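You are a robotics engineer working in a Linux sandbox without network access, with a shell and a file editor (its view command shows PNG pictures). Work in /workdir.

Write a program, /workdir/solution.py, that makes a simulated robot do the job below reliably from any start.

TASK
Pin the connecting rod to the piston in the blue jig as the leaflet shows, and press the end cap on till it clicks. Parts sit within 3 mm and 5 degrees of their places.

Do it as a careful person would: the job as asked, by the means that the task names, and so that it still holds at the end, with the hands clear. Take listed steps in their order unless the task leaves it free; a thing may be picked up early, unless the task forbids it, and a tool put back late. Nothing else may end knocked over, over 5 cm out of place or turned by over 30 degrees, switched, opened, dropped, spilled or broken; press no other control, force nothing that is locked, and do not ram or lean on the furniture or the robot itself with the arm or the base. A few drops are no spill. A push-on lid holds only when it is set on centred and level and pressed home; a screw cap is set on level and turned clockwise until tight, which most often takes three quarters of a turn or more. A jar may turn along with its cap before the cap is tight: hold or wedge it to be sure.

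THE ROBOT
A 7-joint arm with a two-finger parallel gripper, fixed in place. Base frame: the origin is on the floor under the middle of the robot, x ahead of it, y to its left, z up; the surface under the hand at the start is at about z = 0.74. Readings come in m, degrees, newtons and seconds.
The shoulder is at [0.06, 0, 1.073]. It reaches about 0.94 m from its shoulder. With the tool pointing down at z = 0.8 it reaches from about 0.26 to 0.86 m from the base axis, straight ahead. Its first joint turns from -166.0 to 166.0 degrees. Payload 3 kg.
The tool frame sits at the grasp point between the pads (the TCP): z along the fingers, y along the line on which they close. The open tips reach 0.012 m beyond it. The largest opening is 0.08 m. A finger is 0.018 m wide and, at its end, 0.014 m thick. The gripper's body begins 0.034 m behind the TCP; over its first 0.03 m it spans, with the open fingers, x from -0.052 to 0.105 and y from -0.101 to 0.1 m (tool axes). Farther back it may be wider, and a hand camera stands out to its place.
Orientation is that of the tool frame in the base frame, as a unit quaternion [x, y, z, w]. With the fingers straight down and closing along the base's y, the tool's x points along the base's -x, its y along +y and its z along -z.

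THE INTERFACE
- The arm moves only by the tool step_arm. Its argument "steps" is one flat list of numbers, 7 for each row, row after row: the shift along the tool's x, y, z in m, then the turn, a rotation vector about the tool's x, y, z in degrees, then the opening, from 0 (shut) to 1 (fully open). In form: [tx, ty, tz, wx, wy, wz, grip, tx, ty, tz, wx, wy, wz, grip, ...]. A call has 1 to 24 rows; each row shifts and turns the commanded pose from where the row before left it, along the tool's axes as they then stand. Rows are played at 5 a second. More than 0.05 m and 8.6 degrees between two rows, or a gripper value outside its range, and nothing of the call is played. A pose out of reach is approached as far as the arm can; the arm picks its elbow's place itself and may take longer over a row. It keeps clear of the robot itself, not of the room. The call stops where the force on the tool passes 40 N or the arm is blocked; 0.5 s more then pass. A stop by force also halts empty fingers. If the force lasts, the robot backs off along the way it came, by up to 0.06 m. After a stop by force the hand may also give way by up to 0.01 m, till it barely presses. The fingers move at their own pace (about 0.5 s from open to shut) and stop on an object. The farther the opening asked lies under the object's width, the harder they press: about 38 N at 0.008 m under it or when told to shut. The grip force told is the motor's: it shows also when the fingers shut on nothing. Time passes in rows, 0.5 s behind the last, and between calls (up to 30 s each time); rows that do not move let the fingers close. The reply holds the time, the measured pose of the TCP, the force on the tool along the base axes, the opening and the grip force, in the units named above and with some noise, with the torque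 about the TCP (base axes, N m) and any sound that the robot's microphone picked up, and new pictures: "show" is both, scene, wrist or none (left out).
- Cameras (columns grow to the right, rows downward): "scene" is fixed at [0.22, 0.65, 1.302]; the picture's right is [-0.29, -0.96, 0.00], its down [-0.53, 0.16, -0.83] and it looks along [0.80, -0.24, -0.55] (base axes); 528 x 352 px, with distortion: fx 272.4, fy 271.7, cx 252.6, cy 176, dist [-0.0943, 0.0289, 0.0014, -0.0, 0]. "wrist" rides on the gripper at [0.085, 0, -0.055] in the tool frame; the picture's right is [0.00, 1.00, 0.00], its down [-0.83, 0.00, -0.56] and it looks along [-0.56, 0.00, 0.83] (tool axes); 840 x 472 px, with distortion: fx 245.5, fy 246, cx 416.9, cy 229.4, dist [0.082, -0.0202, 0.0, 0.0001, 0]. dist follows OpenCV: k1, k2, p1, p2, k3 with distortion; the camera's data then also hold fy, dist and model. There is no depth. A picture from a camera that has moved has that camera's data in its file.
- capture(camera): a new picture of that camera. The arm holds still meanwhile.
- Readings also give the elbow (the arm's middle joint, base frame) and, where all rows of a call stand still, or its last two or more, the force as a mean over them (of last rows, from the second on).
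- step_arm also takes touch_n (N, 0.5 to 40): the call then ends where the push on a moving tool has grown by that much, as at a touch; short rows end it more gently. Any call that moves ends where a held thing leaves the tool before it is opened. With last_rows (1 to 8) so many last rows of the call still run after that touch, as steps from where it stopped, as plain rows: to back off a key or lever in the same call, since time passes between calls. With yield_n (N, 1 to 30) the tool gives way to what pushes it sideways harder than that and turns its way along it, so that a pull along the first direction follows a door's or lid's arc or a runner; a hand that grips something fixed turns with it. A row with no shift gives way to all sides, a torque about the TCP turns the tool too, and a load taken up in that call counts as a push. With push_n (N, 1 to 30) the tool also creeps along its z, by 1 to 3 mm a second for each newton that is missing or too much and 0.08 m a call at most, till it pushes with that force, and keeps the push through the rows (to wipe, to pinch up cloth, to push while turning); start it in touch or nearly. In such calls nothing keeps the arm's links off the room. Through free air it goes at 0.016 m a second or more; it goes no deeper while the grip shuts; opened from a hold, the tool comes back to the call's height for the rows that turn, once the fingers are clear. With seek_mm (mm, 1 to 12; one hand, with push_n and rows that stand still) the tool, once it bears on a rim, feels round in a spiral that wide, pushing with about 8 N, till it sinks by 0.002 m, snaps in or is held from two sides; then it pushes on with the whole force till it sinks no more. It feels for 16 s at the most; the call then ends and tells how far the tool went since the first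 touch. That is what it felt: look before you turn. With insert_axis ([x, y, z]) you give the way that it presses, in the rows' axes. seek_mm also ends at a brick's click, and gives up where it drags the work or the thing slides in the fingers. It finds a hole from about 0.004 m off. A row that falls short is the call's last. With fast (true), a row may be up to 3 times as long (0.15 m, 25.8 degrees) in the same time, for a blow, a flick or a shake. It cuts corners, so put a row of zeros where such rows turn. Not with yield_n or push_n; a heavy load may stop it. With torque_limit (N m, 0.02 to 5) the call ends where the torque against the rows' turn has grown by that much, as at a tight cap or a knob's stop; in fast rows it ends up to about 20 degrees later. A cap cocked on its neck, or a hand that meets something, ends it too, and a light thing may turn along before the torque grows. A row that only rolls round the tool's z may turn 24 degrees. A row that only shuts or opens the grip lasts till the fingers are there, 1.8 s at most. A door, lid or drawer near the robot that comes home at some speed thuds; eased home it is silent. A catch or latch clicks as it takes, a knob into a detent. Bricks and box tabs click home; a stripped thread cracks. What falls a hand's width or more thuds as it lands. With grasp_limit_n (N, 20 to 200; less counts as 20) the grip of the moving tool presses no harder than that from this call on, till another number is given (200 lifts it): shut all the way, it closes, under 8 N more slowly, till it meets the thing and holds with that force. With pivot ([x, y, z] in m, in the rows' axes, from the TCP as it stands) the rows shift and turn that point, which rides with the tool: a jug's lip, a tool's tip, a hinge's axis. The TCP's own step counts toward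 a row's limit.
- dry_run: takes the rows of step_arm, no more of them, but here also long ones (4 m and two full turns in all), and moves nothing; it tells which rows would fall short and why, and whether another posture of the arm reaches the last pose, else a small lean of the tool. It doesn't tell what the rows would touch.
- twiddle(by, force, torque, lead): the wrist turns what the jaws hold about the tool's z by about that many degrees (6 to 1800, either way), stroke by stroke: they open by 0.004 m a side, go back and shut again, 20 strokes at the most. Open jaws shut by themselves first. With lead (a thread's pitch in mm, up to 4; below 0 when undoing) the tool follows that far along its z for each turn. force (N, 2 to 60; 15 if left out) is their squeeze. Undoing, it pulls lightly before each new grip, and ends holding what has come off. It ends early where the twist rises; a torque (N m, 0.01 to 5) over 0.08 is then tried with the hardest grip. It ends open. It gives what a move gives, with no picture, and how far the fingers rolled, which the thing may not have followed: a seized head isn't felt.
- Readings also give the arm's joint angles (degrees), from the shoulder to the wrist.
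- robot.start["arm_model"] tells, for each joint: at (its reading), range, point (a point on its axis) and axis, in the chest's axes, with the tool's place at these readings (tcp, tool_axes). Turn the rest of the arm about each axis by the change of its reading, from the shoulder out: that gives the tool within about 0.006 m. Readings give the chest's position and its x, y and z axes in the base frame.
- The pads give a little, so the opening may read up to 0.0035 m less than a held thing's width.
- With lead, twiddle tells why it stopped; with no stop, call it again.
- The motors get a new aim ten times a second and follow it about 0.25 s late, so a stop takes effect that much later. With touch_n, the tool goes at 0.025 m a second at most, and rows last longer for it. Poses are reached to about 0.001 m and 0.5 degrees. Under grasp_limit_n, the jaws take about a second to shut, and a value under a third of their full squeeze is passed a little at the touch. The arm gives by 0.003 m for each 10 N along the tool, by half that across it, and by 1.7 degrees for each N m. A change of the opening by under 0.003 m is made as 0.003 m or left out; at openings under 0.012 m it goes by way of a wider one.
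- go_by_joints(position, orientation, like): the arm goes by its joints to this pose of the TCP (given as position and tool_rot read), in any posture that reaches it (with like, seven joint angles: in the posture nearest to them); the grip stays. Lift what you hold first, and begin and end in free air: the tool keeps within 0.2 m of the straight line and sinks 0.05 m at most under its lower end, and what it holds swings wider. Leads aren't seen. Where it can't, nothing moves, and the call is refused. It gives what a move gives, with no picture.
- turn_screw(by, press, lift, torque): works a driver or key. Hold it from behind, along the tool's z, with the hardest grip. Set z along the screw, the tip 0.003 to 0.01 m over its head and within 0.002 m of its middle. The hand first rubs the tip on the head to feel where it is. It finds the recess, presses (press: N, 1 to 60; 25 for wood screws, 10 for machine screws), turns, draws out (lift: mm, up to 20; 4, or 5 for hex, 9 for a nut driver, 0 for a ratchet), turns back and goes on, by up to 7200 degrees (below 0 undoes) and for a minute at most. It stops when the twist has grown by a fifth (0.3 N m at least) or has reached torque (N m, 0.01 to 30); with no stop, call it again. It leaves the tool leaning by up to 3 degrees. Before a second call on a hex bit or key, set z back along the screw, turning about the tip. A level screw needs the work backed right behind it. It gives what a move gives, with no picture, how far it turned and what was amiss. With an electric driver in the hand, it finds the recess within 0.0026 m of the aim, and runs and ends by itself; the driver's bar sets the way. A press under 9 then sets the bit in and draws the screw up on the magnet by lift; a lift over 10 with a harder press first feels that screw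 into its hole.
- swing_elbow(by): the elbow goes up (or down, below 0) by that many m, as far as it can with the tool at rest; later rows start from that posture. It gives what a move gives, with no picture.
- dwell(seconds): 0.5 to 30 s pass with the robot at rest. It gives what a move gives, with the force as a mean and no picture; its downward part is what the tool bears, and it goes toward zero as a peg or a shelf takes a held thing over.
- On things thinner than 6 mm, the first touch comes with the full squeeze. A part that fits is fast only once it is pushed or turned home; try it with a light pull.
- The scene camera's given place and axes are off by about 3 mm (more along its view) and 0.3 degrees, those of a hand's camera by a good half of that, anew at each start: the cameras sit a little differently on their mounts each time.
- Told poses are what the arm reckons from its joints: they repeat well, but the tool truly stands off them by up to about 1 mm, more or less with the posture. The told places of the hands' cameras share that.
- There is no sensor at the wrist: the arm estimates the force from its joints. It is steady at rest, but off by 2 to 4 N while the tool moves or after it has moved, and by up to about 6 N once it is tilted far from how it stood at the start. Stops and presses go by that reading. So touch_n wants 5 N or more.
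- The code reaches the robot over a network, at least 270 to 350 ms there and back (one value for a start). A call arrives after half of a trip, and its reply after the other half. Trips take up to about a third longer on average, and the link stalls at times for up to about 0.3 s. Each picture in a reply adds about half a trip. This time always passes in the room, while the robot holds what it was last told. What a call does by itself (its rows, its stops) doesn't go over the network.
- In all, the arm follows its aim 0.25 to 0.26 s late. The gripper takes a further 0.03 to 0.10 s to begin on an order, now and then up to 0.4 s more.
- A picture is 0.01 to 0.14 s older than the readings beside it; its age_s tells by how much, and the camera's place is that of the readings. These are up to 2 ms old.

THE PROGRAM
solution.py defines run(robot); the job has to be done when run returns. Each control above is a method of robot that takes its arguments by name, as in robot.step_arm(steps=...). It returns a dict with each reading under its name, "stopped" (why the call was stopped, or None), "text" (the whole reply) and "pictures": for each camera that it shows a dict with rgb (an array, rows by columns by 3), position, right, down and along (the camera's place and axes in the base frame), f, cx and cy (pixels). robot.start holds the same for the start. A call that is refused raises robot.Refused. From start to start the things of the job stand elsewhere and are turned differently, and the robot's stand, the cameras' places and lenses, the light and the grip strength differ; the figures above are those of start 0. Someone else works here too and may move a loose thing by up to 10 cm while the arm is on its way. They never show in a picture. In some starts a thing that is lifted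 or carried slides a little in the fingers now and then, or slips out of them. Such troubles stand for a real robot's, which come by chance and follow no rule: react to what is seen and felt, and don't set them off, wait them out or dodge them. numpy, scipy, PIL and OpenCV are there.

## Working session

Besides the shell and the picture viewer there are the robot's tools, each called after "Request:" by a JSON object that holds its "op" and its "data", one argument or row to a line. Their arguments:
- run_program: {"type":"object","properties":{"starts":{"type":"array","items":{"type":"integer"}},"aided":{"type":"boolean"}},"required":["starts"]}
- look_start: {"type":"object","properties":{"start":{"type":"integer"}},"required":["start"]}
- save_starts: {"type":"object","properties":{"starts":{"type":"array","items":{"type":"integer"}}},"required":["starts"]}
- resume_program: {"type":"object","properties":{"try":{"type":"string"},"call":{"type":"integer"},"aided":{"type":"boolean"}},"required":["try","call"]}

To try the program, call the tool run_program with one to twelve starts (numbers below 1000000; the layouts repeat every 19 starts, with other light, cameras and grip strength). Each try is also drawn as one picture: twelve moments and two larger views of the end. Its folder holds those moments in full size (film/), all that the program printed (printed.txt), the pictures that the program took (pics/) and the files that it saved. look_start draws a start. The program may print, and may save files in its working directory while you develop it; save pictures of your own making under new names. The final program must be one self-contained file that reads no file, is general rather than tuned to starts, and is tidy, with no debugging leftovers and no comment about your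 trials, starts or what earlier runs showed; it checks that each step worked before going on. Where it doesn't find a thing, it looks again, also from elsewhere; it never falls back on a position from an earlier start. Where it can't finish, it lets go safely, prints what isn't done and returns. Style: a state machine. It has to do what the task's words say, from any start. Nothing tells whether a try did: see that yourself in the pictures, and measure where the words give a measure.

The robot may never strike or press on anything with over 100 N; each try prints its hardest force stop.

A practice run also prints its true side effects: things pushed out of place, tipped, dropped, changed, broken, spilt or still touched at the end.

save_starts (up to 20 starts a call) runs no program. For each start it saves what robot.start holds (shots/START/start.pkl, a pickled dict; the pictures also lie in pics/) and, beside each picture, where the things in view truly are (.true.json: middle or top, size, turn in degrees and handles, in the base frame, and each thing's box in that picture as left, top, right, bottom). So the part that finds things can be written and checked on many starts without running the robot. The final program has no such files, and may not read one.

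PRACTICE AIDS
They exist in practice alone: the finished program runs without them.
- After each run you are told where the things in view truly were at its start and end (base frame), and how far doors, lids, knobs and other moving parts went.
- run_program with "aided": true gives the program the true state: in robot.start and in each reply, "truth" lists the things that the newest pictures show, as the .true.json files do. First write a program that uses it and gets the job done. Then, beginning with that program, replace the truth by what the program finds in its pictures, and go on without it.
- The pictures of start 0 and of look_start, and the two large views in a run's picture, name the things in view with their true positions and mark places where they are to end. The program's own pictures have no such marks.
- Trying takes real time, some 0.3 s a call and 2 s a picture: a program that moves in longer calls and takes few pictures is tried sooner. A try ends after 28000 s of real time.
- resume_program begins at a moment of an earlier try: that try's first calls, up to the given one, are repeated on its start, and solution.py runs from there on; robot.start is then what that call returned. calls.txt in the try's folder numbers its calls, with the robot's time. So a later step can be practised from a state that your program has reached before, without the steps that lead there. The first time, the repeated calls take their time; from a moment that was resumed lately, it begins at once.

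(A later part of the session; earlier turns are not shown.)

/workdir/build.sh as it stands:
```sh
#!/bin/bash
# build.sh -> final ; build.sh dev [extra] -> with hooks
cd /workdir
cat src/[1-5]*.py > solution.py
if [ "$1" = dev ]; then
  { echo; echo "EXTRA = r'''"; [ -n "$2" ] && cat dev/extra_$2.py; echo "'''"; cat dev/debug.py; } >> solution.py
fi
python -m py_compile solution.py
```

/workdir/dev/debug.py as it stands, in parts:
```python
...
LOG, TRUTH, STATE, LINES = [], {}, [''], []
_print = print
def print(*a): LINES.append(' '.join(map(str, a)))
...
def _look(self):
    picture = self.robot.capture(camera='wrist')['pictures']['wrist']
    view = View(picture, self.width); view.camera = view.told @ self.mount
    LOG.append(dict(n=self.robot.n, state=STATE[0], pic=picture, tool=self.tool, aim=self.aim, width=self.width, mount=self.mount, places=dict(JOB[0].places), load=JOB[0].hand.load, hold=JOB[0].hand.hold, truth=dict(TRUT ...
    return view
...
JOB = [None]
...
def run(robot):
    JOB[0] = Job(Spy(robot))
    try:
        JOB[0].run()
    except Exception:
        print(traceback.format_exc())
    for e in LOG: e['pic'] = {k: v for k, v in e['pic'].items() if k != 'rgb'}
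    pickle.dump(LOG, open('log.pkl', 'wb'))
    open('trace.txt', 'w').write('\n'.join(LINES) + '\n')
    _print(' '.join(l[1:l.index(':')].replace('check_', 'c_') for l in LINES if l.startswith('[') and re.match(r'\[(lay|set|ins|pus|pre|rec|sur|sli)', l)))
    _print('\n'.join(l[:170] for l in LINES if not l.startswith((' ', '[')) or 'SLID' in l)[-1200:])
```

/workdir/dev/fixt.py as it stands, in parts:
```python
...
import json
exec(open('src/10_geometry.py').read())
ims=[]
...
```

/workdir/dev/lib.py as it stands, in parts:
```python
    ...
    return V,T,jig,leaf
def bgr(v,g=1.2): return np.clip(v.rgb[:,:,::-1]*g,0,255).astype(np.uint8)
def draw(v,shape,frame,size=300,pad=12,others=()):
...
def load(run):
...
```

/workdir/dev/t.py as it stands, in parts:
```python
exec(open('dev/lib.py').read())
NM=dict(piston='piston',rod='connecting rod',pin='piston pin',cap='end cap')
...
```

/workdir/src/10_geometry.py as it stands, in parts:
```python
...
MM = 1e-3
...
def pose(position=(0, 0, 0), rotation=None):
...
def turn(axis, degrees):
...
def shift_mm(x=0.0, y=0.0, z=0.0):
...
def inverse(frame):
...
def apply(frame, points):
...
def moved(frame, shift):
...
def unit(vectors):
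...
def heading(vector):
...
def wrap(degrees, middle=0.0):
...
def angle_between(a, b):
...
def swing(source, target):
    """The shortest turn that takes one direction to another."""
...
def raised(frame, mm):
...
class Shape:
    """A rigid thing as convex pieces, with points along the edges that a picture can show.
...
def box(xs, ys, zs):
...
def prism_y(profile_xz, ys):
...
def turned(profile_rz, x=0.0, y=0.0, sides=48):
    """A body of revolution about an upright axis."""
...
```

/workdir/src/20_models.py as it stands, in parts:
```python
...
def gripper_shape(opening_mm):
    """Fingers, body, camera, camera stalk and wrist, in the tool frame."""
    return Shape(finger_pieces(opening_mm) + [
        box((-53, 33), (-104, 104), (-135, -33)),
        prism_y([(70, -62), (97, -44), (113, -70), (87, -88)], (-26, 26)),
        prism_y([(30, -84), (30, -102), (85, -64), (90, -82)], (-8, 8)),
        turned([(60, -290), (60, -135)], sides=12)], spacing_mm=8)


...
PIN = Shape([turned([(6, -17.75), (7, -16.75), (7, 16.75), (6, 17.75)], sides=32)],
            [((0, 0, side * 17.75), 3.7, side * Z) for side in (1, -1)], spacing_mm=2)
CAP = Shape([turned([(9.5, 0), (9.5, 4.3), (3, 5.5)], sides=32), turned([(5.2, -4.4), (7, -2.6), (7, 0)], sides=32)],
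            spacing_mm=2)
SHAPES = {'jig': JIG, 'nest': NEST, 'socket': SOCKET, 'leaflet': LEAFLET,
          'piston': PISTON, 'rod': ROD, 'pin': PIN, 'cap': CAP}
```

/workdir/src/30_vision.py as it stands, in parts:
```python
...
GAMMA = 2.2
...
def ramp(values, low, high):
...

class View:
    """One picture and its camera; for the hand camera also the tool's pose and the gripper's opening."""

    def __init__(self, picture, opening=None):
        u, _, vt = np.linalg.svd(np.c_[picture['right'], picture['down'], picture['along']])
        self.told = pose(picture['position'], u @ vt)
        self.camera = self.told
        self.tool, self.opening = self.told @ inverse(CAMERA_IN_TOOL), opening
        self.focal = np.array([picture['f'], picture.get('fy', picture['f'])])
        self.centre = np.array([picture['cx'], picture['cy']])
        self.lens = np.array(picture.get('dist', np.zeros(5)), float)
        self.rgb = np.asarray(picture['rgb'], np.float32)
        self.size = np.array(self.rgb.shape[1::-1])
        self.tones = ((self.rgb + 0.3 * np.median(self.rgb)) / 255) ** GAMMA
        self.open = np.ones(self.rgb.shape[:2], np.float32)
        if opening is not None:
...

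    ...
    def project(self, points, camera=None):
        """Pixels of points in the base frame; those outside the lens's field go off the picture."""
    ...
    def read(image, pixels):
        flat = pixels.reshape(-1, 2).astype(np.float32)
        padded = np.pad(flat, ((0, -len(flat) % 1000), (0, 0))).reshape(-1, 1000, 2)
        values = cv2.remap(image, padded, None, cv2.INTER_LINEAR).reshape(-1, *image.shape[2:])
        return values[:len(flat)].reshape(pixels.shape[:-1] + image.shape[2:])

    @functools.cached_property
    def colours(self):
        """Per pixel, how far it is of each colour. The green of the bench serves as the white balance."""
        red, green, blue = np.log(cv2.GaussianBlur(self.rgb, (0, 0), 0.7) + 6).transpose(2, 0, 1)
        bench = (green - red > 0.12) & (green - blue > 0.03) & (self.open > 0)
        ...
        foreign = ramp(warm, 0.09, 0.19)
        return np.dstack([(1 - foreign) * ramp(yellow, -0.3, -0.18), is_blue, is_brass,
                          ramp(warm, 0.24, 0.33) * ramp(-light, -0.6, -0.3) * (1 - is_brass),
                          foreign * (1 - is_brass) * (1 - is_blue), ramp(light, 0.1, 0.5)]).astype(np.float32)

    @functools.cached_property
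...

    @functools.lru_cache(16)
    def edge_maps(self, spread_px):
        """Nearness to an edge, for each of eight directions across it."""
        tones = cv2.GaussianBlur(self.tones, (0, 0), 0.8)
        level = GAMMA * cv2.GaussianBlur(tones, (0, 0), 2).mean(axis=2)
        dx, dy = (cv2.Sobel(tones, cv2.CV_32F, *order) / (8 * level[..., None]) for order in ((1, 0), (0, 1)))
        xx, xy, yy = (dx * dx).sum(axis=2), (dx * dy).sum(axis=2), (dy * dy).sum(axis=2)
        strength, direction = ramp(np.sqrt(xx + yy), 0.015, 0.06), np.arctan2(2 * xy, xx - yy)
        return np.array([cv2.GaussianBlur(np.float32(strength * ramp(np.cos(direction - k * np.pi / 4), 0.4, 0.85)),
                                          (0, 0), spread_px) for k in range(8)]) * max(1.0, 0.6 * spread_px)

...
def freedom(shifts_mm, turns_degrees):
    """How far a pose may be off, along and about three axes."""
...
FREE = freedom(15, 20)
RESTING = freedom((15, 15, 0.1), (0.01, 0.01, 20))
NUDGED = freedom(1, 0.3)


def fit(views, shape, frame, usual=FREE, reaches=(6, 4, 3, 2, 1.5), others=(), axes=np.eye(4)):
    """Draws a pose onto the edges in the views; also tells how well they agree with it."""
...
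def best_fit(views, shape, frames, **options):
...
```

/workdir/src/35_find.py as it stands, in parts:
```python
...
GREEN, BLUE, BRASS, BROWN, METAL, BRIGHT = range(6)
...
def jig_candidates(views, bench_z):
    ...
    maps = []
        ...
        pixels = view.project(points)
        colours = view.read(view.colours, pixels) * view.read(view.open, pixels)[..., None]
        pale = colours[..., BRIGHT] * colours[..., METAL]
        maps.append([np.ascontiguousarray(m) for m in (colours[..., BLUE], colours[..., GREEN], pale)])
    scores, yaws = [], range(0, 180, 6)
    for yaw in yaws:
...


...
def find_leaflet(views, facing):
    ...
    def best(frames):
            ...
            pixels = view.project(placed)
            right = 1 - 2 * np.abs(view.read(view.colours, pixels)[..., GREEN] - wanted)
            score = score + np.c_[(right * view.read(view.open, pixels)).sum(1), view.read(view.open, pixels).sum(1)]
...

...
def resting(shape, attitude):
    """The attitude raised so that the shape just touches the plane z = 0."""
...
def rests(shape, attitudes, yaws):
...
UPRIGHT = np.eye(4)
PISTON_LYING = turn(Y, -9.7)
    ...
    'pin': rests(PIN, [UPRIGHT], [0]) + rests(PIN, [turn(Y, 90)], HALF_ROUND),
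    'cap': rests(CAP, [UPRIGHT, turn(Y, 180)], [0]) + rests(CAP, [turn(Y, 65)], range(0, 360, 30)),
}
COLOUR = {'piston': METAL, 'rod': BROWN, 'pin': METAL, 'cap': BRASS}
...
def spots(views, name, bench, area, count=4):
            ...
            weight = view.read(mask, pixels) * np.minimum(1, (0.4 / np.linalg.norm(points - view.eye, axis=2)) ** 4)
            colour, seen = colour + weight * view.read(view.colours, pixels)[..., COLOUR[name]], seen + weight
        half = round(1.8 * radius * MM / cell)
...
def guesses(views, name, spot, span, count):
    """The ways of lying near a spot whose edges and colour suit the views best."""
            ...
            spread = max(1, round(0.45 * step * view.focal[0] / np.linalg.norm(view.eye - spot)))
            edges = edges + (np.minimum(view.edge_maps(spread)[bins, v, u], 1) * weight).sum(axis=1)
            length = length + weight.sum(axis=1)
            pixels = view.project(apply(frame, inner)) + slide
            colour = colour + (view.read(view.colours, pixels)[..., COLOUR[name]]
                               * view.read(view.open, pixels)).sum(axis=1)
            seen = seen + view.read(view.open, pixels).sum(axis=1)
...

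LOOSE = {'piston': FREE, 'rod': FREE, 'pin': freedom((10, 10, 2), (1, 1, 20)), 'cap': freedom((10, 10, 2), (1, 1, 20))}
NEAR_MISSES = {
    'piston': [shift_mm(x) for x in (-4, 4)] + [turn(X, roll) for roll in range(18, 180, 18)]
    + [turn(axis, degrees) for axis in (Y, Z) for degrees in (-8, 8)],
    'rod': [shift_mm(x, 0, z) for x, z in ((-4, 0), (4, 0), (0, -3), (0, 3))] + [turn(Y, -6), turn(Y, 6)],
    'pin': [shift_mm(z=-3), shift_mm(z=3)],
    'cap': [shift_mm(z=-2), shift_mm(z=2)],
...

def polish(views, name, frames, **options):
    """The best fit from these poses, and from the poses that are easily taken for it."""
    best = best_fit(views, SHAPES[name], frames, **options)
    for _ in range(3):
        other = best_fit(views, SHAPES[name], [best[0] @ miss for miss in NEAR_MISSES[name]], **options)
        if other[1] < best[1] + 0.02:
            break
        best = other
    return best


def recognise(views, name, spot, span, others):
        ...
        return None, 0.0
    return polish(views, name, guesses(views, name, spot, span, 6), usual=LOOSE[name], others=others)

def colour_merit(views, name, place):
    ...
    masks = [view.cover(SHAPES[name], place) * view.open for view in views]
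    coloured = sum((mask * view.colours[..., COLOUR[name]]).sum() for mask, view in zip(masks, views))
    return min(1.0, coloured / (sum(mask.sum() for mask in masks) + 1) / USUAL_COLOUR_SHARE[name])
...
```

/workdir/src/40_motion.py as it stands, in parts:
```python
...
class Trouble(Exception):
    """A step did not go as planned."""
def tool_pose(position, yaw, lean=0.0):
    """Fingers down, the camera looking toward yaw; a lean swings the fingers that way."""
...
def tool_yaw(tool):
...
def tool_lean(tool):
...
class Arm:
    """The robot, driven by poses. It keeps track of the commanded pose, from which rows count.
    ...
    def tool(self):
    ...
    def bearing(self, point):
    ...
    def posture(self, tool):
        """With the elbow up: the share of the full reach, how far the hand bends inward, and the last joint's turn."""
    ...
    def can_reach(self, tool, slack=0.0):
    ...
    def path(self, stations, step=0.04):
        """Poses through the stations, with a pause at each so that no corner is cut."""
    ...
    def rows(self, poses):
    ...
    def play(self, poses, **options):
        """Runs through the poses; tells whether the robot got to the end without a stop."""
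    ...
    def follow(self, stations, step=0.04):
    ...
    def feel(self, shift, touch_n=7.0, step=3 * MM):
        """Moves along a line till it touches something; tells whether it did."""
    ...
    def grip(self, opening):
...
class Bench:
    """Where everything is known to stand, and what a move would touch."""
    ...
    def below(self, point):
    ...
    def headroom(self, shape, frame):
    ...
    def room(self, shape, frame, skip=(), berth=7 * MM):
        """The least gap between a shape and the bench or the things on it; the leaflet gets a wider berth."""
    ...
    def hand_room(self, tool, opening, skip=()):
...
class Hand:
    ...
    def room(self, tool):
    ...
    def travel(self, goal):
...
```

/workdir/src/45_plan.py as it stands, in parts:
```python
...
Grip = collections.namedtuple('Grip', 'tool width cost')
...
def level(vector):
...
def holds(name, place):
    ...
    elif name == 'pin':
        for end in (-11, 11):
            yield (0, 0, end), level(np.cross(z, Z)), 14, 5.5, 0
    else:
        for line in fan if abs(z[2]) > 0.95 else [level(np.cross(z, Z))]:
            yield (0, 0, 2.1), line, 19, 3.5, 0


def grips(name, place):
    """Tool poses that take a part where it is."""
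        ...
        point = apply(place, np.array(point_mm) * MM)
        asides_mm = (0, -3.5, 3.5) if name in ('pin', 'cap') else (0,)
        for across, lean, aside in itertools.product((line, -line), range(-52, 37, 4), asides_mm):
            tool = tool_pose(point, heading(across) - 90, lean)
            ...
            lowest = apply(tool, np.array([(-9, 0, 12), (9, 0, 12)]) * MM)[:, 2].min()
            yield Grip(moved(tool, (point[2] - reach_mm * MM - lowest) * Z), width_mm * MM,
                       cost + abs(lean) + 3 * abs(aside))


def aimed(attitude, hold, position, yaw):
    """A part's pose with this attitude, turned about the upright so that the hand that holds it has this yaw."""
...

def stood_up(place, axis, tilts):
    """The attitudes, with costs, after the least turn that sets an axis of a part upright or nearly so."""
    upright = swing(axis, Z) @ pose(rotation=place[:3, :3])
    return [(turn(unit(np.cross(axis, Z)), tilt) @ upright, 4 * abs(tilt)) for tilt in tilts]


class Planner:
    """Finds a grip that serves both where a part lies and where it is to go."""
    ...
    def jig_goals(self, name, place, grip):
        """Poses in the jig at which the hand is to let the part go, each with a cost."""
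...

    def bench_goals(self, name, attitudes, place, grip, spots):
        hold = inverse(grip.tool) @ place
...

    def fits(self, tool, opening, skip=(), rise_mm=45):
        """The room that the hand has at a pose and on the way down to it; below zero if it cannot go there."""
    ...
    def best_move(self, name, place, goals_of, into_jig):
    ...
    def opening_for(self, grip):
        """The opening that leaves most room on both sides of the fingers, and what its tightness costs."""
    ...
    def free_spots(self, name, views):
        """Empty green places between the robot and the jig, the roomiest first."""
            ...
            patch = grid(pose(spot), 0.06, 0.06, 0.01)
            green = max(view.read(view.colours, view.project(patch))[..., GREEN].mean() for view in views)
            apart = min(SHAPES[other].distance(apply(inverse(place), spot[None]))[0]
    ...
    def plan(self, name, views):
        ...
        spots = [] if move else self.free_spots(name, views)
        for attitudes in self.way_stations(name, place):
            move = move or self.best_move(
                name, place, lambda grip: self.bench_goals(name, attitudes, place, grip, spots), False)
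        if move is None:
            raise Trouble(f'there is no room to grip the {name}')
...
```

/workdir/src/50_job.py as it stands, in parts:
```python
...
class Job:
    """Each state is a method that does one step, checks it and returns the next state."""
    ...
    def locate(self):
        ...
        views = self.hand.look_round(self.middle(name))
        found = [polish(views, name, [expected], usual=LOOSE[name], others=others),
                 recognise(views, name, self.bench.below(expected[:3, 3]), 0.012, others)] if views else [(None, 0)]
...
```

View /workdir/runs/015_start10/film.png

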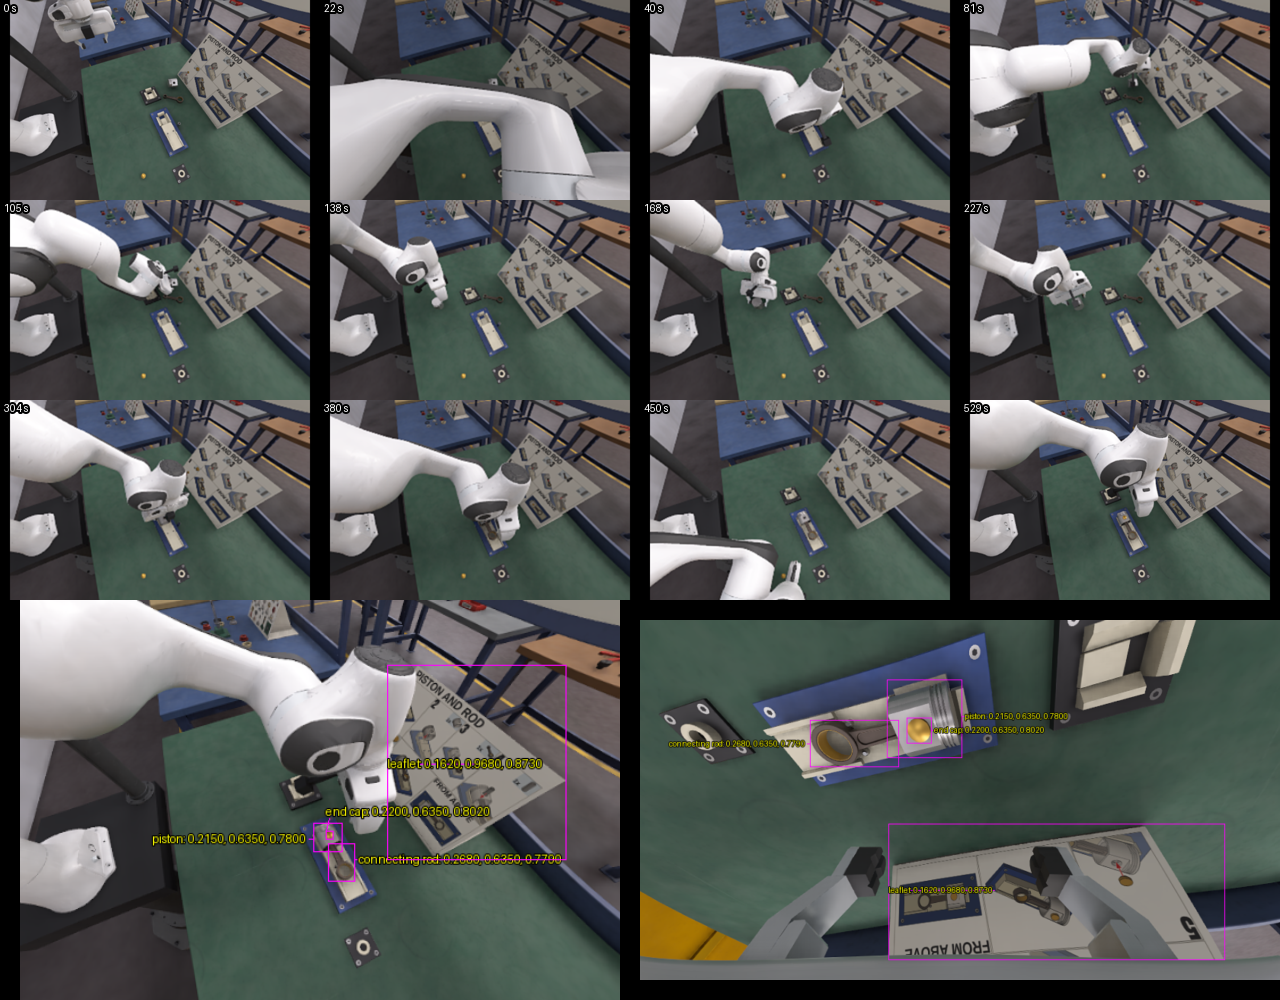

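```bash
cd /workdir; python - <<'E'
import re
def sub(f,a,b,n=1):
    s=open(f).read(); assert s.count(a)>=1,(f,a); open(f,'w').write(s.replace(a,b) if n==0 else s.replace(a,b,n))
v='src/30_vision.py'
sub(v,"""        self.rgb = np.asarray(picture['rgb'], np.float32)
        self.size = np.array(self.rgb.shape[1::-1])
        self.tones = ((self.rgb + 0.3 * np.median(self.rgb)) / 255) ** GAMMA
""","""        self.rgb = np.asarray(picture['rgb'], np.uint8)
        self.size = np.array(self.rgb.shape[1::-1])
        self.tones = np.float32(((self.rgb + 0.3 * np.median(self.rgb)) / 255) ** GAMMA)
        self.edges = {}
""")
sub(v,"""        values = cv2.remap(image, padded, None, cv2.INTER_LINEAR).reshape(-1, *image.shape[2:])
        return values[:len(flat)].reshape(pixels.shape[:-1] + image.shape[2:])
""","""        values = cv2.remap(image, padded, None, cv2.INTER_LINEAR).reshape(-1, *image.shape[2:])
        return values[:len(flat)].reshape(pixels.shape[:-1] + image.shape[2:])

    def colour(self, pixels, which):
        return self.read(self.colours[which], pixels) / np.float32(255)
""")
sub(v,'''"""Per pixel, how far it is of each colour. The green of the bench serves as the white balance."""
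        red, green, blue = np.log(cv2.GaussianBlur(self.rgb, (0, 0), 0.7) + 6).transpose(2, 0, 1)''',
'''"""For each colour, how far each pixel is of it. The green of the bench serves as the white balance."""
        red, green, blue = np.log(cv2.GaussianBlur(np.float32(self.rgb), (0, 0), 0.7) + 6).transpose(2, 0, 1)''')
sub(v,"""        return np.dstack([(1 - foreign) * ramp(yellow, -0.3, -0.18), is_blue, is_brass,
                          ramp(warm, 0.24, 0.33) * ramp(-light, -0.6, -0.3) * (1 - is_brass),
                          foreign * (1 - is_brass) * (1 - is_blue), ramp(light, 0.1, 0.5)]).astype(np.float32)
""","""        return as_bytes([(1 - foreign) * ramp(yellow, -0.3, -0.18), is_blue, is_brass,
                         ramp(warm, 0.24, 0.33) * ramp(-light, -0.6, -0.3) * (1 - is_brass),
                         foreign * (1 - is_brass) * (1 - is_blue), ramp(light, 0.1, 0.5)])
""")
sub(v,"""    @functools.lru_cache(16)
    def edge_maps(self, spread_px):
        \"\"\"Nearness to an edge, for each of eight directions across it.\"\"\"
""","""    def edge_maps(self, spread_px):
        \"\"\"Nearness to an edge, for each of eight directions across it.\"\"\"
        if spread_px not in self.edges:
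            self.edges[spread_px] = as_bytes(self._edge_maps(spread_px))
        return self.edges[spread_px]

    def _edge_maps(self, spread_px):
""")
sub(v,"""class View:""","""def as_bytes(shares):
    return np.array([np.uint8(255.5 * np.minimum(share, 1)) for share in shares])


class View:""")
f='src/35_find.py'
sub(f,"""        colours = view.read(view.colours, pixels) * view.read(view.open, pixels)[..., None]
        pale = colours[..., BRIGHT] * colours[..., METAL]
        maps.append([np.ascontiguousarray(m) for m in (colours[..., BLUE], colours[..., GREEN], pale)])
""","""        blue, green, bright, metal = (view.colour(pixels, which) * view.read(view.open, pixels)
                                      for which in (BLUE, GREEN, BRIGHT, METAL))
        maps.append([blue, green, bright * metal])
""")
sub(f,"view.read(view.colours, pixels)[..., GREEN]","view.colour(pixels, GREEN)")
sub(f,"view.read(view.colours, pixels)[..., COLOUR[name]], seen","view.colour(pixels, COLOUR[name]), seen")
sub(f,"(np.minimum(view.edge_maps(spread)[bins, v, u], 1) * weight)","(view.edge_maps(spread)[bins, v, u] / 255 * weight)")
sub(f,"""(view.read(view.colours, pixels)[..., COLOUR[name]]
                               * view.read(view.open, pixels)).sum(axis=1)""","(view.colour(pixels, COLOUR[name]) * view.read(view.open, pixels)).sum(axis=1)")
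sub(f,"view.colours[..., COLOUR[name]]).sum() for","view.colours[COLOUR[name]]).sum() / 255 for")
sub('src/45_plan.py',"view.read(view.colours, view.project(patch))[..., GREEN].mean()","view.colour(view.project(patch), GREEN).mean()")
sub('src/20_models.py',"""CAP = Shape([turned([(9.5, 0), (9.5, 4.3), (3, 5.5)], sides=32), turned([(5.2, -4.4), (7, -2.6), (7, 0)], sides=32)],
            spacing_mm=2)""","""CAP = Shape([turned([(9.5, 0), (9.5, 4.3), (3, 5.6)], sides=32), turned([(5.8, -4.3), (6.9, -3), (6.9, 0)], sides=32)],
            spacing_mm=2)""")
sub('dev/lib.py',"np.clip(v.rgb[:,:,::-1]*g","np.clip(np.float32(v.rgb[:,:,::-1])*g")
E
cat > dev/x.py <<'E'
exec(open('dev/lib.py').read())
for run in ('015_start6','015_start7','015_start8','015_start10','014_start0','014_start12','014_start19','014_start29'):
    L=load(run)
    ns=[n for n in L if L[n]['state']=='locate:cap']
    for a,b in list(zip(ns[::2],ns[1::2]))[:4]:
        vs=[L[a].v,L[b].v]; t=L[b]['truth']['end cap']; z0=L[b]['places']['jig'][2,3]
        out=[]
        for att in (UPRIGHT,turn(Y,180)):
            f,q=fit(vs,CAP,moved(resting(CAP,att),np.r_[t['centre'][:2],z0]),LOOSE['cap'])
            out+=[round(q,2),round((apply(f,CAP.vertices)[:,2].min()-z0)/MM,1)]
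        print(run,a,t['tilt'],out)
E
python dev/x.py
```

```text
015_start6 120 0 [np.float64(0.83), np.float64(0.6), np.float64(0.53), np.float64(3.2)]
015_start6 142 180 [np.float64(0.47), np.float64(1.7), np.float64(0.81), np.float64(0.6)]
015_start6 146 180 [np.float64(0.87), np.float64(-2.4), np.float64(0.83), np.float64(0.5)]
015_start6 157 180 [np.float64(0.78), np.float64(-2.4), np.float64(0.79), np.float64(0.6)]
015_start7 123 0 [np.float64(0.78), np.float64(0.4), np.float64(0.46), np.float64(3.4)]
015_start7 146 180 [np.float64(0.78), np.float64(-2.0), np.float64(0.86), np.float64(1.0)]
015_start7 150 180 [np.float64(0.83), np.float64(-1.8), np.float64(0.84), np.float64(1.1)]
015_start7 161 180 [np.float64(0.89), np.float64(-1.8), np.float64(0.87), np.float64(1.0)]
015_start8 124 0 [np.float64(0.8), np.float64(0.4), np.float64(0.52), np.float64(3.3)]
015_start8 128 0 [np.float64(0.71), np.float64(0.3), np.float64(0.44), np.float64(3.2)]
015_start10 174 0 [np.float64(0.78), np.float64(0.4), np.float64(0.48), np.float64(3.4)]
014_start0 269 0 [np.float64(0.84), np.float64(0.1), np.float64(0.37), np.float64(-0.2)]
014_start0 282 0 [np.float64(0.83), np.float64(0.6), np.float64(0.34), np.float64(-0.6)]
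014_start0 295 0 [np.float64(0.82), np.float64(0.3), np.float64(0.33), np.float64(-1.1)]
014_start0 308 0 [np.float64(0.84), np.float64(-0.2), np.float64(0.33), np.float64(-0.5)]
014_start12 176 0 [np.float64(0.7), np.float64(-0.3), np.float64(0.41), np.float64(2.6)]
```

```bash
cd /workdir; cat > dev/sub.py <<'E'
def sub(f,a,b):
    f={'g':'src/10_geometry.py','m':'src/20_models.py','v':'src/30_vision.py','f':'src/35_find.py','o':'src/40_motion.py','p':'src/45_plan.py','j':'src/50_job.py'}.get(f,f)
    s=open(f).read(); assert s.count(a)==1,(f,s.count(a),a); open(f,'w').write(s.replace(a,b))
E
python - <<'E'
exec(open('dev/sub.py').read())
sub('f',"rests(CAP, [turn(Y, 65)], range(0, 360, 30))","rests(CAP, [turn(Y, 49), turn(Y, 90)], range(0, 360, 20))")
sub('f',"""LOOSE = {'piston': FREE, 'rod': FREE, 'pin': freedom((10, 10, 2), (1, 1, 20)), 'cap': freedom((10, 10, 2), (1, 1, 20))}
""","")
sub('f','''def polish(views, name, frames, **options):
    """The best fit from these poses, and from the poses that are easily taken for it."""
    best = best_fit(views, SHAPES[name], frames, **options)
    for _ in range(3):
        other = best_fit(views, SHAPES[name], [best[0] @ miss for miss in NEAR_MISSES[name]], **options)
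        if other[1] < best[1] + 0.02:
            break
        best = other
    return best
''','''def polish(views, name, frames, others):
    """The best fit from these poses, and from the poses that are easily taken for it."""
    def best_of(starts):
        standing = [name in ('pin', 'cap') and abs(start[2, 2]) > 0.99 for start in starts]
        return max((fit(views, SHAPES[name], start, STANDING if stands else FREE, others=others)
                    for start, stands in zip(starts, standing)), key=lambda result: result[1])

    best = best_of(frames)
    for _ in range(3):
        other = best_of([best[0] @ miss for miss in NEAR_MISSES[name]])
        if other[1] < best[1] + 0.02:
            break
        best = other
    if name == 'cap':
        # A cap on its head has an upright cap's outline and the stem's edges besides.
        pair = sorted([best, best_of([best[0] @ shift_mm(z=4.3) @ turn(X, 180)])], key=lambda result: result[0][2, 2])
        best = pair[0] if pair[0][1] > (0.8 if pair[0][0][2, 2] < -0.7 else 1.0) * pair[1][1] else pair[1]
    return best
''')
sub('f',"guesses(views, name, spot, span, 6), usual=LOOSE[name], others=others)","guesses(views, name, spot, span, 6), others)")
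sub('v',"NUDGED = freedom(1, 0.3)\n","STANDING = freedom((10, 10, 2), (1, 1, 20))\n")
sub('j',"polish(views, name, [expected], usual=LOOSE[name], others=others)","polish(views, name, [expected], others)")
sub('p',"""        for end in (-11, 11):
            yield (0, 0, end), level(np.cross(z, Z)), 14, 5.5, 0
    else:
        for line in fan if abs(z[2]) > 0.95 else [level(np.cross(z, Z))]:
            yield (0, 0, 2.1), line, 19, 3.5, 0
""","""        for along, reach in itertools.product((-14, -11, -6, 0, 6, 11, 14), (5.5, 3)):
            yield (0, 0, along), level(np.cross(z, Z)), 14, reach, abs(along) + 5 * (5.5 - reach)
    elif abs(z[2]) > 0.95:
        for line in fan:
            yield (0, 0, 2.1), line, 19, 3.5 if z[2] > 0 else 2.2, 0
    else:
        for reach in (3.5, 5.5, 7.5):
            yield (0, 0, 2.1), level(np.cross(z, Z)), 19, reach, 0
""")
sub('p',"""        asides_mm = (0, -3.5, 3.5) if name in ('pin', 'cap') else (0,)
""","""        asides_mm = (0, -2.5, 2.5, -5, 5) if name in ('pin', 'cap') else (0,)
""")
sub('p',"""            yield Grip(moved(tool, (point[2] - reach_mm * MM - lowest) * Z), width_mm * MM,
                       cost + abs(lean) + 3 * abs(aside))
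""","""            tool = moved(tool, (point[2] - reach_mm * MM - lowest) * Z)
            on_pad = apply(inverse(tool), point) / MM
            margin_mm = min(9 - abs(on_pad[0]), 12 - on_pad[2], 3) if name in ('pin', 'cap') else 3
            if margin_mm > 1:
                yield Grip(tool, width_mm * MM, cost + abs(lean) + 3 * abs(aside) + 15 * (3 - margin_mm))
""")
sub('p','''def stood_up(place, axis, tilts):
    """The attitudes, with costs, after the least turn that sets an axis of a part upright or nearly so."""
    upright = swing(axis, Z) @ pose(rotation=place[:3, :3])
    return [(turn(unit(np.cross(axis, Z)), tilt) @ upright, 4 * abs(tilt)) for tilt in tilts]
''','''def stood_up(place, axis, line, tilts):
    """The attitudes, with costs, after a turn about a level line that leaves an axis of a part so far off upright."""
    first = turn(line, np.degrees(np.arctan2(np.cross(axis, Z) @ line, axis[2])))
    upright = swing(first[:3, :3] @ axis, Z) @ first @ pose(rotation=place[:3, :3])
    return [(turn(line, signed) @ upright, 4 * (tilt - tilts[0])) for tilt in tilts for signed in {tilt, -tilt}]


def way_stations(name, place, line):
    """Attitudes to set a part down in when no grip serves for the jig, the most useful group first."""
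    x, _, z = place[:3, :3].T
    if name == 'piston':
        groups = [[(PISTON_LYING @ turn(Y, pitch), 4 * abs(pitch)) for pitch in (0, 5, -5)],
                  stood_up(place, x, line, (0, 5)) if abs(x[2]) < 0.9 else []]
    elif name == 'rod':
        groups = [[(turn(X, roll + flip), abs(roll)) for roll in (0, 20, -20) for flip in (0, 180)], []]
    elif name == 'pin':
        groups = [stood_up(place, z, line, (0, 4, 8)) + stood_up(place, -z, line, (0, 4, 8)), []]
    else:
        groups = [stood_up(place, z, line, (0, 10, 20, 30)),
                  stood_up(place, z, line, (90, 94, 98, 102, 106)) if z[2] < -0.4 else []]
    return groups + [[(pose(rotation=place[:3, :3]), 0)]]
''')
s=open('src/45_plan.py').read()
a=s.index("    def bench_goals"); b=s.index("    def fits(")
s=s[:a]+'''    def bench_goals(self, name, place, grip, group, spots):
        """Poses on the bench at which the hand can let the part go, each with a cost."""
        hold = inverse(grip.tool) @ place
        for attitude, cost in way_stations(name, place, level(grip.tool[:3, 1]))[group]:
            rest = resting(SHAPES[name], attitude)
            rest = moved(rest, -apply(rest, SHAPES[name].middle) * (1, 1, 0))
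            if apply(rest @ inverse(hold), gripper_shape(round(grip.width / MM)).vertices)[:, 2].min() > 0.7 * MM:
                for spot, yaw in itertools.product(spots, (90, 45, 135, 0, -60)):
                    yield aimed(rest, hold, spot, self.arm.bearing(spot) + yaw), cost + abs(yaw - 90) / 3

'''+s[b:]
open('src/45_plan.py','w').write(s)
sub('p',"""        for attitudes in self.way_stations(name, place):
            move = move or self.best_move(
                name, place, lambda grip: self.bench_goals(name, attitudes, place, grip, spots), False)
""","""        for group in range(3):
            move = move or self.best_move(
                name, place, lambda grip: self.bench_goals(name, place, grip, group, spots), False)
""")
E
cat > dev/x.py <<'E'
exec(open('dev/lib.py').read())
exec(open('dev/fake.py').read())
L=load('015_start6'); e=L[148]
pl=planner(e); views=[L[n].v for n in L if n<=22][:7]
base=e['places']['cap']; z0=pl.bench.height
for name,att in (('cap',turn(Y,180)),('cap',turn(Y,90)),('cap',turn(Z,70)@turn(Y,49)),('cap',UPRIGHT),('pin',turn(Z,30)@turn(Y,90)),('pin',turn(Z,120)@turn(Y,90))):
  for at in (base[:2,3],(0.45,0.1)):
    pl=planner(e); pl.bench.places.pop('cap')
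    pl.bench.places[name]=place=moved(resting(SHAPES[name],att),np.r_[at,z0]); t=time.time()
    try: m=pl.plan(name,views); tell(pl,name,m,t)
    except Trouble as x: print(x,time.time()-t)
E
cat > dev/fake.py <<'E'
class FakeArm(Arm):
    def __init__(s): s.shoulder=np.array([0.06,0,1.073])
    def rehearse(s,st): return True
def planner(e):
    b=Bench(e['places']['jig'][2,3]); b.places.update(e['places']); jig=b.places['jig']
    o=heading(jig[:3,3]); b.facing=pose(jig[:3,3])@turn(Z,o+wrap(2*(heading(jig[:3,1])-o))/2)
    return Planner(FakeArm(),b)
def tell(pl,name,m,t0):
    place=pl.bench.places[name]; t=m.goal@inverse(place)@m.grip.tool; hold=inverse(m.grip.tool)@place
    sl=lambda t: round(tool_lean(t)*np.sign(t[2,0]))
    print(name,'tilt',round(angle_between(place[:3,2],Z)),'->','JIG' if m.into_jig else 'aside',round(angle_between(m.goal[:3,2],Z)),'leans',sl(m.grip.tool),sl(t),'yaws',round(tool_yaw(m.grip.tool)),round(tool_yaw(t)),'hold',(apply(hold,(0,0,0.0021 if name=='cap' else 0))/MM).round(1),'open',round(m.opening/MM),'t',round(time.time()-t0,1))
E
python dev/x.py
```

```text
cap tilt 180 -> aside 180 leans 0 0 yaws -180 121 hold [-5.   0.   9.8] open 41 t 7.9
cap tilt 180 -> aside 180 leans 0 0 yaws 165 121 hold [ 0.  -0.   9.8] open 41 t 8.5
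cap tilt 90 -> aside 30 leans 36 -24 yaws 0 116 hold [-5.3  0.  10.3] open 41 t 2.2
cap tilt 90 -> aside 20 leans 40 -30 yaws 0 116 hold [-0.4  0.   9.4] open 41 t 1.7
there is no room to grip the cap 6.465418815612793
cap tilt 49 -> aside 30 leans -12 -31 yaws 70 116 hold [ 1.1 -0.   8.1] open 41 t 4.4
cap tilt 0 -> JIG 0 leans 4 4 yaws 15 90 hold [-0.4  0.   9.1] open 41 t 1.8
cap tilt 0 -> JIG 0 leans 0 0 yaws 90 90 hold [0.  0.  8.5] open 41 t 1.2
pin tilt 90 -> JIG 0 leans -28 62 yaws -150 90 hold [-8.   0.  14.8] open 36 t 4.7
pin tilt 90 -> aside 90 leans 0 0 yaws 30 121 hold [0. 0. 9.] open 36 t 9.1
there is no room to grip the pin 27.81684136390686
pin tilt 90 -> JIG 0 leans 44 -46 yaws 120 90 hold [ 3.1 -0.  19.5] open 36 t 5.0
```

```bash
cd /workdir; cat > dev/x.py <<'E'
exec(open('dev/lib.py').read())
exec(open('dev/fake.py').read())
L=load('015_start6'); e=L[148]
pl=planner(e); z0=pl.bench.height
print({k:(v[:3,3]/MM).round() for k,v in e['places'].items()})
pl.bench.places.pop('cap')
sl=lambda t: round(tool_lean(t)*np.sign(t[2,0]))
place=moved(resting(CAP,turn(Y,180)),np.r_[0.45,0.1,z0]); pl.bench.places['cap']=place
seen=set()
for g in grips('cap',place):
    if abs(tool_yaw(g.tool))<1 and abs(sl(g.tool))>=24:
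        hold=inverse(g.tool)@place; r=[]
        for att,c in way_stations('cap',place,level(g.tool[:3,1]))[1]:
            rest=resting(CAP,att); r.append((round(float(apply(rest@inverse(hold),gripper_shape(19).vertices)[:,2].min()/MM),1),round(angle_between(att[:3,2],Z))))
        print(sl(g.tool),(apply(hold,(0,0,0.0021))/MM).round(1),round(pl.bench.headroom(gripper_shape(80),g.tool)/MM,1),sorted(r)[::-1][:3])
place=moved(resting(PIN,turn(Z,30)@turn(Y,90)),np.r_[0.45,0.1,z0]); pl.bench.places['pin']=place
for g in grips('pin',place):
    if abs(sl(g.tool)) in (28,32,44) and g.cost-abs(sl(g.tool))==14:
        print(sl(g.tool),round(tool_yaw(g.tool)),round(pl.bench.headroom(gripper_shape(80),g.tool)/MM,1),np.round(pl.arm.posture(g.tool),2),pl.arm.can_reach(g.tool),pl.opening_for(g))
E
python dev/x.py
```

```text
{'jig': array([585.,  81., 740.]), 'leaflet': array([804., 132., 740.]), 'nest': array([585., 310., 740.]), 'socket': array([ 550., -116.,  739.]), 'piston': array([585., 129., 780.]), 'rod': array([585.,  42., 779.]), 'pin': array([585., 129., 778.]), 'cap': array([661., 115., 742.])}
52 [-7.3  0.  10.6] -5.7 [(2.4, 106), (1.4, 102), (0.4, 98)]
48 [-7.8  0.  10. ] -1.3 [(0.6, 106), (-0.4, 102), (-4.1, 98)]
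44 [-7.3  0.  10.6] 1.3 [(0.3, 106), (-3.3, 102), (-11.5, 98)]
36 [-7.7  0.  10.2] 1.3 [(-12.0, 106), (-20.1, 102), (-28.0, 98)]
32 [-7.2  0.  10.5] 1.3 [(-19.5, 106), (-27.3, 102), (-35.1, 98)]
28 [-6.6  0.  10.8] 1.3 [(-26.8, 106), (-34.4, 102), (-41.9, 98)]
24 [-6.   0.  10.9] 1.3 [(-33.9, 106), (-41.3, 102), (-48.6, 98)]
-24 [ 6.   0.  10.9] 1.3 [(-7.2, 106), (-12.2, 102), (-17.1, 98)]
-28 [ 6.6  0.  10.8] 1.3 [(-2.8, 106), (-7.8, 102), (-12.8, 98)]
-32 [ 7.2  0.  10.5] 1.3 [(-2.2, 106), (-3.3, 102), (-8.4, 98)]
-36 [ 7.7  0.  10.2] -5.1 [(-2.0, 106), (-2.8, 102), (-4.0, 98)]
32 -150 1.5 [  0.39 -46.28 160.09] False (0.0, inf)
28 -150 1.5 [  0.39 -39.99 160.  ] False (0.0, inf)
-28 -150 1.5 [  0.58  44.67 141.04] True (0.0, inf)
-32 -150 1.5 [  0.6   49.99 140.77] True (0.0, inf)
32 30 1.5 [  0.6   49.99 -39.23] True (0.036, np.float64(22.499999999999147))
28 30 1.5 [  0.58  44.67 -38.96] True (0.036, np.float64(22.499999999999147))
-28 30 1.5 [  0.39 -39.99 -20.  ] False (0.0, inf)
-32 30 1.5 [  0.39 -46.28 -19.91] False (0.0, inf)
32 -150 1.5 [  0.42 -43.1  160.15] False (0.0, inf)
28 -150 1.5 [  0.42 -36.82 159.87] False (0.0, inf)
-28 -150 1.5 [  0.62  47.52 141.2 ] True (0.0, inf)
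-32 -150 1.5 [  0.64  52.9  140.94] True (0.0, inf)
32 30 1.5 [  0.64  52.9  -39.06] True (0.0, inf)
28 30 1.5 [  0.62  47.52 -38.8 ] True (0.0, inf)
-28 30 1.5 [  0.42 -36.82 -20.13] False (0.0, inf)
-32 30 1.5 [  0.42 -43.1  -19.85] False (0.0, inf)
```

```bash
cd /workdir; cat > dev/extra_body.py <<'E'
def locate(self):
    spot = self.bench.below(apply(self.bench.facing, (-0.13, 0.0, 0)))
    self.places.setdefault('pin', self.places['jig'])
    spot = self.planner.free_spots('pin', self.overview)[0]
    print('spot', spot / MM)
    for w in (0.02,):
      self.arm.grip(w)
      for lean in (0, -40, -50, -60, -70, 30, 40, 50, 60):
        for sign in (1, -1):
            t = tool_pose(spot, self.arm.bearing(spot) + 90 * sign, lean)
            t = raised(t, -self.bench.headroom(gripper_shape(20), t) / MM + 6)
            if self.arm.can_reach(t) and self.hand.room(t) > 5 * MM and self.bench.hand_room(raised(t, 20), 0.02) > 0.02: break
        else:
            print('lean', lean, 'no room'); continue
        self.hand.travel(raised(t, 40)); self.arm.follow([t], 0.01)
        hit = self.arm.feel(-(t[2, 3] - self.bench.height - 0.005) * Z, 6, 2 * MM)
        print('lean', lean, hit, 'tcp height', round((self.arm.tool[2, 3] - self.bench.height) / MM, 1), 'model headroom', round(self.bench.headroom(gripper_shape(20), self.arm.tool) / MM, 1), self.arm.reading['torque'], self.arm.reading['ft_force'])
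        self.arm.follow([raised(t, 60)], 0.01)
    return None
Job.locate = locate
E
./build.sh dev body
```

```text
(no output)
```

Request:
{"op": "run_program", "data": {
  "starts": [8],
  "aided": true
}}

```text
start 8: the program ran to its end; ended at 134 s after 59 calls; force stops 0; side effects: none; picture: runs/016_start8/film.png
truly, at the start (base frame, m): piston middle [0.781, 0.096, 0.765], turned 49.0 degrees; connecting rod middle [0.854, -0.042, 0.748], turned -42.0 degrees; piston pin middle [0.768, 0.205, 0.758], turned -89.0 degrees; end cap middle [0.755, 0.129, 0.745], turned 155.0 degrees
truly, at the end (base frame, m): piston middle [0.781, 0.096, 0.765], turned 49.0 degrees; connecting rod middle [0.854, -0.042, 0.748], turned -42.0 degrees; piston pin middle [0.768, 0.205, 0.758], turned -89.0 degrees; end cap middle [0.755, 0.129, 0.745], turned 155.0 degrees
survey
spot [492.78 212.95 739.68]
lean 0 True tcp height 12.6 model headroom 0.6 [0.08, -0.3, -0.05] [-1.5, -1.0, 2.2]
lean -40 True tcp height 15.7 model headroom 0.7 [-0.01, -0.03, -0.19] [-0.1, 0.9, 0.6]
lean -50 True tcp height 15.2 model headroom -4.5 [0.05, 0.08, -0.21] [1.3, 1.0, 1.2]
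lean -60 True tcp height 23.0 model headroom -6.6 [0.04, 0.13, -0.3] [1.9, 1.2, 1.8]
lean -70 True tcp height 34.2 model headroom -4.6 [0.1, -0.01, -0.1] [-0.4, 1.4, 2.4]
lean 30 True tcp height 15.7 model headroom 0.8 [0.23, -0.06, -0.08] [-0.2, -0.2, 0.4]
lean 40 True tcp height 23.7 model headroom -4.6 [0.1, -0.24, 0.0] [-1.0, -0.6, 2.0]
lean 50 True tcp height 41.7 model headroom -3.8 [0.04, -0.31, -0.07] [-1.6, 0.2, 2.1]
lean 60 True tcp height 59.3 model headroom -2.5 [0.11, -0.13, -0.06] [-1.5, 0.9, 2.2]
```

```bash
cd /workdir; python - <<'E'
exec(open('dev/sub.py').read())
sub('m',"""        box((-53, 33), (-104, 104), (-135, -33)),
        prism_y([(70, -62), (97, -44), (113, -70), (87, -88)], (-26, 26)),""","""        prism_y([(33, -33), (-33, -33), (-53, -45.5), (-53, -135), (33, -135)], (-104, 104)),
        prism_y([(70, -62), (98.5, -51), (113, -70), (87, -88)], (-26, 26)),""")
E
cat > dev/x.py <<'E'
exec(open('dev/lib.py').read())
exec(open('dev/fake.py').read())
L=load('015_start6'); e=L[148]
pl=planner(e); views=[L[n].v for n in L if n<=22][:7]
base=e['places']['cap']; z0=pl.bench.height
for name,att in (('cap',turn(Y,180)),('cap',turn(Y,90)),('cap',turn(Z,70)@turn(Y,49)),('pin',turn(Z,30)@turn(Y,90)),('pin',turn(Z,120)@turn(Y,90))):
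  for at in ((0.70,0.1),(0.45,0.1)):
    pl=planner(e); pl.bench.places.pop('cap')
    pl.bench.places[name]=place=moved(resting(SHAPES[name],att),np.r_[at,z0]); t=time.time()
    try: m=pl.plan(name,views); tell(pl,name,m,t)
    except Trouble as x: print(x,time.time()-t)
E
python dev/x.py
```

```text
cap tilt 180 -> aside 180 leans 0 0 yaws -30 121 hold [-0.   0.   9.8] open 41 t 8.0
cap tilt 180 -> aside 102 leans 52 -26 yaws 120 116 hold [-7.3 -0.  10.6] open 41 t 2.7
cap tilt 90 -> aside 30 leans 28 -32 yaws 0 121 hold [-1.2  0.   9.9] open 41 t 1.3
cap tilt 90 -> aside 20 leans 36 -34 yaws 0 116 hold [0.3 0.  9.5] open 41 t 1.8
there is no room to grip the cap 6.6848766803741455
cap tilt 49 -> aside 20 leans -4 -33 yaws 70 116 hold [ 0.4 -0.   9.1] open 41 t 3.7
pin tilt 90 -> aside 90 leans 0 0 yaws 30 121 hold [0. 0. 9.] open 36 t 11.2
pin tilt 90 -> aside 90 leans 0 0 yaws 30 121 hold [0. 0. 9.] open 36 t 11.6
pin tilt 90 -> aside 90 leans 0 0 yaws -60 121 hold [0. 0. 9.] open 36 t 16.3
pin tilt 90 -> JIG 0 leans 52 -38 yaws 120 90 hold [ 2.5  0.  17.8] open 36 t 5.2
```

```bash
cd /workdir; cat > dev/x.py <<'E'
exec(open('dev/lib.py').read())
exec(open('dev/fake.py').read())
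L=load('015_start6'); e=L[148]
pl=planner(e); z0=pl.bench.height
pl.bench.places.pop('cap')
sl=lambda t: round(tool_lean(t)*np.sign(t[2,0]))
place=moved(resting(PIN,turn(Z,30)@turn(Y,90)),np.r_[0.45,0.1,z0]); pl.bench.places['pin']=place
for g in grips('pin',place):
    if abs(sl(g.tool)) in (32,36,52) and pl.arm.can_reach(g.tool) and pl.bench.headroom(gripper_shape(80),g.tool)>0 and g.cost-abs(sl(g.tool)) in (14,14+7.5):
        hold=inverse(g.tool)@place
        for goal,c in pl.jig_goals('pin',place,g):
            t=goal@inverse(hold)
            if tool_lean(t)<66: print(sl(g.tool),round(tool_yaw(g.tool)),(hold[:3,3]/MM).round(1),'->',sl(t),round(tool_yaw(t)),np.round(pl.arm.posture(t),2),pl.arm.can_reach(t),round(pl.bench.hand_room(t,0.022,('pin',))/MM,1))
E
python dev/x.py
```

```text
-32 -150 [16.9  0.   0.6] -> 58 90 [  0.79  70.8  -15.21] True -14.8
-32 -150 [16.9  0.   0.6] -> 58 -90 [  0.71  29.37 -75.54] True -7.7
36 30 [-16.9   0.   -0.5] -> -54 90 [  0.71  27.49 102.55] True -1.9
36 30 [-16.9   0.   -0.5] -> -54 -90 [   0.78   65.6  -194.46] False -1.9
36 30 [-15.3   0.    0.6] -> -54 90 [  0.71  27.65 102.39] True -7.4
36 30 [-15.3   0.    0.6] -> -54 -90 [   0.78   65.75 -194.35] False -1.4
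32 30 [-16.9   0.    0.6] -> -58 90 [  0.71  29.37 104.46] True -10.4
32 30 [-16.9   0.    0.6] -> -58 -90 [   0.79   70.8  -195.21] False -10.4
-32 -150 [-6.9  0.  15.4] -> 58 90 [  0.78  72.95 -13.69] True 0.7
-32 -150 [-6.9  0.  15.4] -> 58 -90 [  0.7   31.63 -77.83] True 0.8
36 30 [ 5.7  0.  15.9] -> -54 90 [  0.7   29.79 100.17] True -5.6
36 30 [ 5.7  0.  15.9] -> -54 -90 [   0.77   67.84 -192.88] False 0.3
36 30 [ 7.4  0.  17.1] -> -54 90 [ 0.7  29.96 99.99] True -4.0
36 30 [ 7.4  0.  17.1] -> -54 -90 [   0.77   68.01 -192.76] False 1.8
32 30 [ 6.9  0.  15.4] -> -58 90 [  0.7   31.63 102.17] True -8.0
32 30 [ 6.9  0.  15.4] -> -58 -90 [   0.78   72.95 -193.69] False 0.7
```

```bash
cd /workdir; cat > dev/x.py <<'E'
exec(open('dev/lib.py').read())
exec(open('dev/fake.py').read())
L=load('015_start6'); e=L[148]
pl=planner(e); z0=pl.bench.height; views=[L[n].v for n in L if n<=22][:7]
pl.bench.places.pop('cap')
sl=lambda t: round(tool_lean(t)*np.sign(t[2,0]))
place=moved(resting(PIN,turn(Z,30)@turn(Y,90)),np.r_[0.45,0.1,z0]); pl.bench.places['pin']=place
spots=pl.free_spots('pin',views); print(spots)
for g in grips('pin',place):
    if abs(sl(g.tool)) in (36,) and pl.arm.can_reach(g.tool) and pl.bench.headroom(gripper_shape(80),g.tool)>0 and g.cost-abs(sl(g.tool)) in (14,11):
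        hold=inverse(g.tool)@place; print(pl.opening_for(g))
        for goal,c in list(pl.bench_goals('pin',place,g,0,spots))[:10]:
            t=goal@inverse(hold)
            print(sl(g.tool),round(tool_yaw(g.tool)),(hold[:3,3]/MM).round(1),'->',sl(t),round(tool_yaw(t)),np.round(pl.arm.posture(t),2),pl.arm.can_reach(t),round(pl.bench.hand_room(t,0.022,('pin',))/MM,1))
E
python dev/x.py
```

```text
[array([0.3952, 0.1616, 0.7396]), array([0.3953, 0.2016, 0.7396])]
(0.0, inf)
(0.0, inf)
(0.0, inf)
(0.0, inf)
```

```bash
cd /workdir; python - <<'E'
exec(open('dev/sub.py').read())
sub('p',"""reach, abs(along) + 5 * (5.5 - reach)
""","""reach, abs(along) + 5 * (5.5 - reach)
        yield (0, 0, 0), level(z), 35.5, 5.5, 30
""")
sub('p',"""            yield (0, 0, 2.1), level(np.cross(z, Z)), 19, reach, 0
""","""            yield (0, 0, 2.1), level(np.cross(z, Z)), 19, reach, 0
        yield (0, 0, 0.6), level(z), np.ptp(apply(place, CAP.vertices) @ level(z)) / MM, 3.5, 60
""")
E
cat > dev/drop.py <<'E'
RNG = np.random.default_rng(int(time.time() * 1000) % 100000)
_follow = Arm.follow
def follow(self, stations, step=0.04):
    job = JOB[0]; name = job.hand.load
    if name in DROP and step == 0.025 and job.move.into_jig and STATE[0].startswith(('lay', 'ins', 'set_cap')):
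        DROP.remove(name); poses = self.path(stations, step)
        k = int(RNG.uniform(*SPAN_OF_DROP) * len(poses)); first = max(0, k - 15)
        if first: self.play(poses[:first])
        chunk = poses[first:k + 2]; rows = self.rows(chunk)
        for i in range(k - first, len(chunk)): rows[7 * i + 6] = min(1.0, (self.width + 0.012) / 0.08)
        self.reading = self.robot.step_arm(steps=rows); self.aim = chunk[-1]; self.grip(0)
        print('DROPPED', name, k, 'of', len(poses), 'at', (inverse(job.places['jig']) @ poses[k])[:3, 3] / MM)
        raise Trouble('dropped on purpose')
    _follow(self, stations, step)
Arm.follow = follow
E
(echo "DROP = ['pin', 'cap']; SPAN_OF_DROP = (0.1, 0.9)"; cat dev/drop.py) > dev/extra_d1.py
python - <<'E'
s=open('/workdir/dev/debug.py').read()
s=s.replace("    _print('\\n'.join(l[:170]","    import resource; _print('peak MB', resource.getrusage(resource.RUSAGE_SELF).ru_maxrss // 1024, 'cpu', round(time.process_time()))\n    _print('\\n'.join(l[:170]")
s=s.replace("    LOG.append(dict(n=self.robot.n, state=STATE[0], pic=picture,","    LOG.append(dict(n=self.robot.n, state=STATE[0], pic={k: v for k, v in picture.items() if k != 'rgb'},")
s=s.replace("    for e in LOG: e['pic'] = {k: v for k, v in e['pic'].items() if k != 'rgb'}\n","")
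open('/workdir/dev/debug.py','w').write(s)
E
./build.sh dev d1
```

```text
(no output)
```

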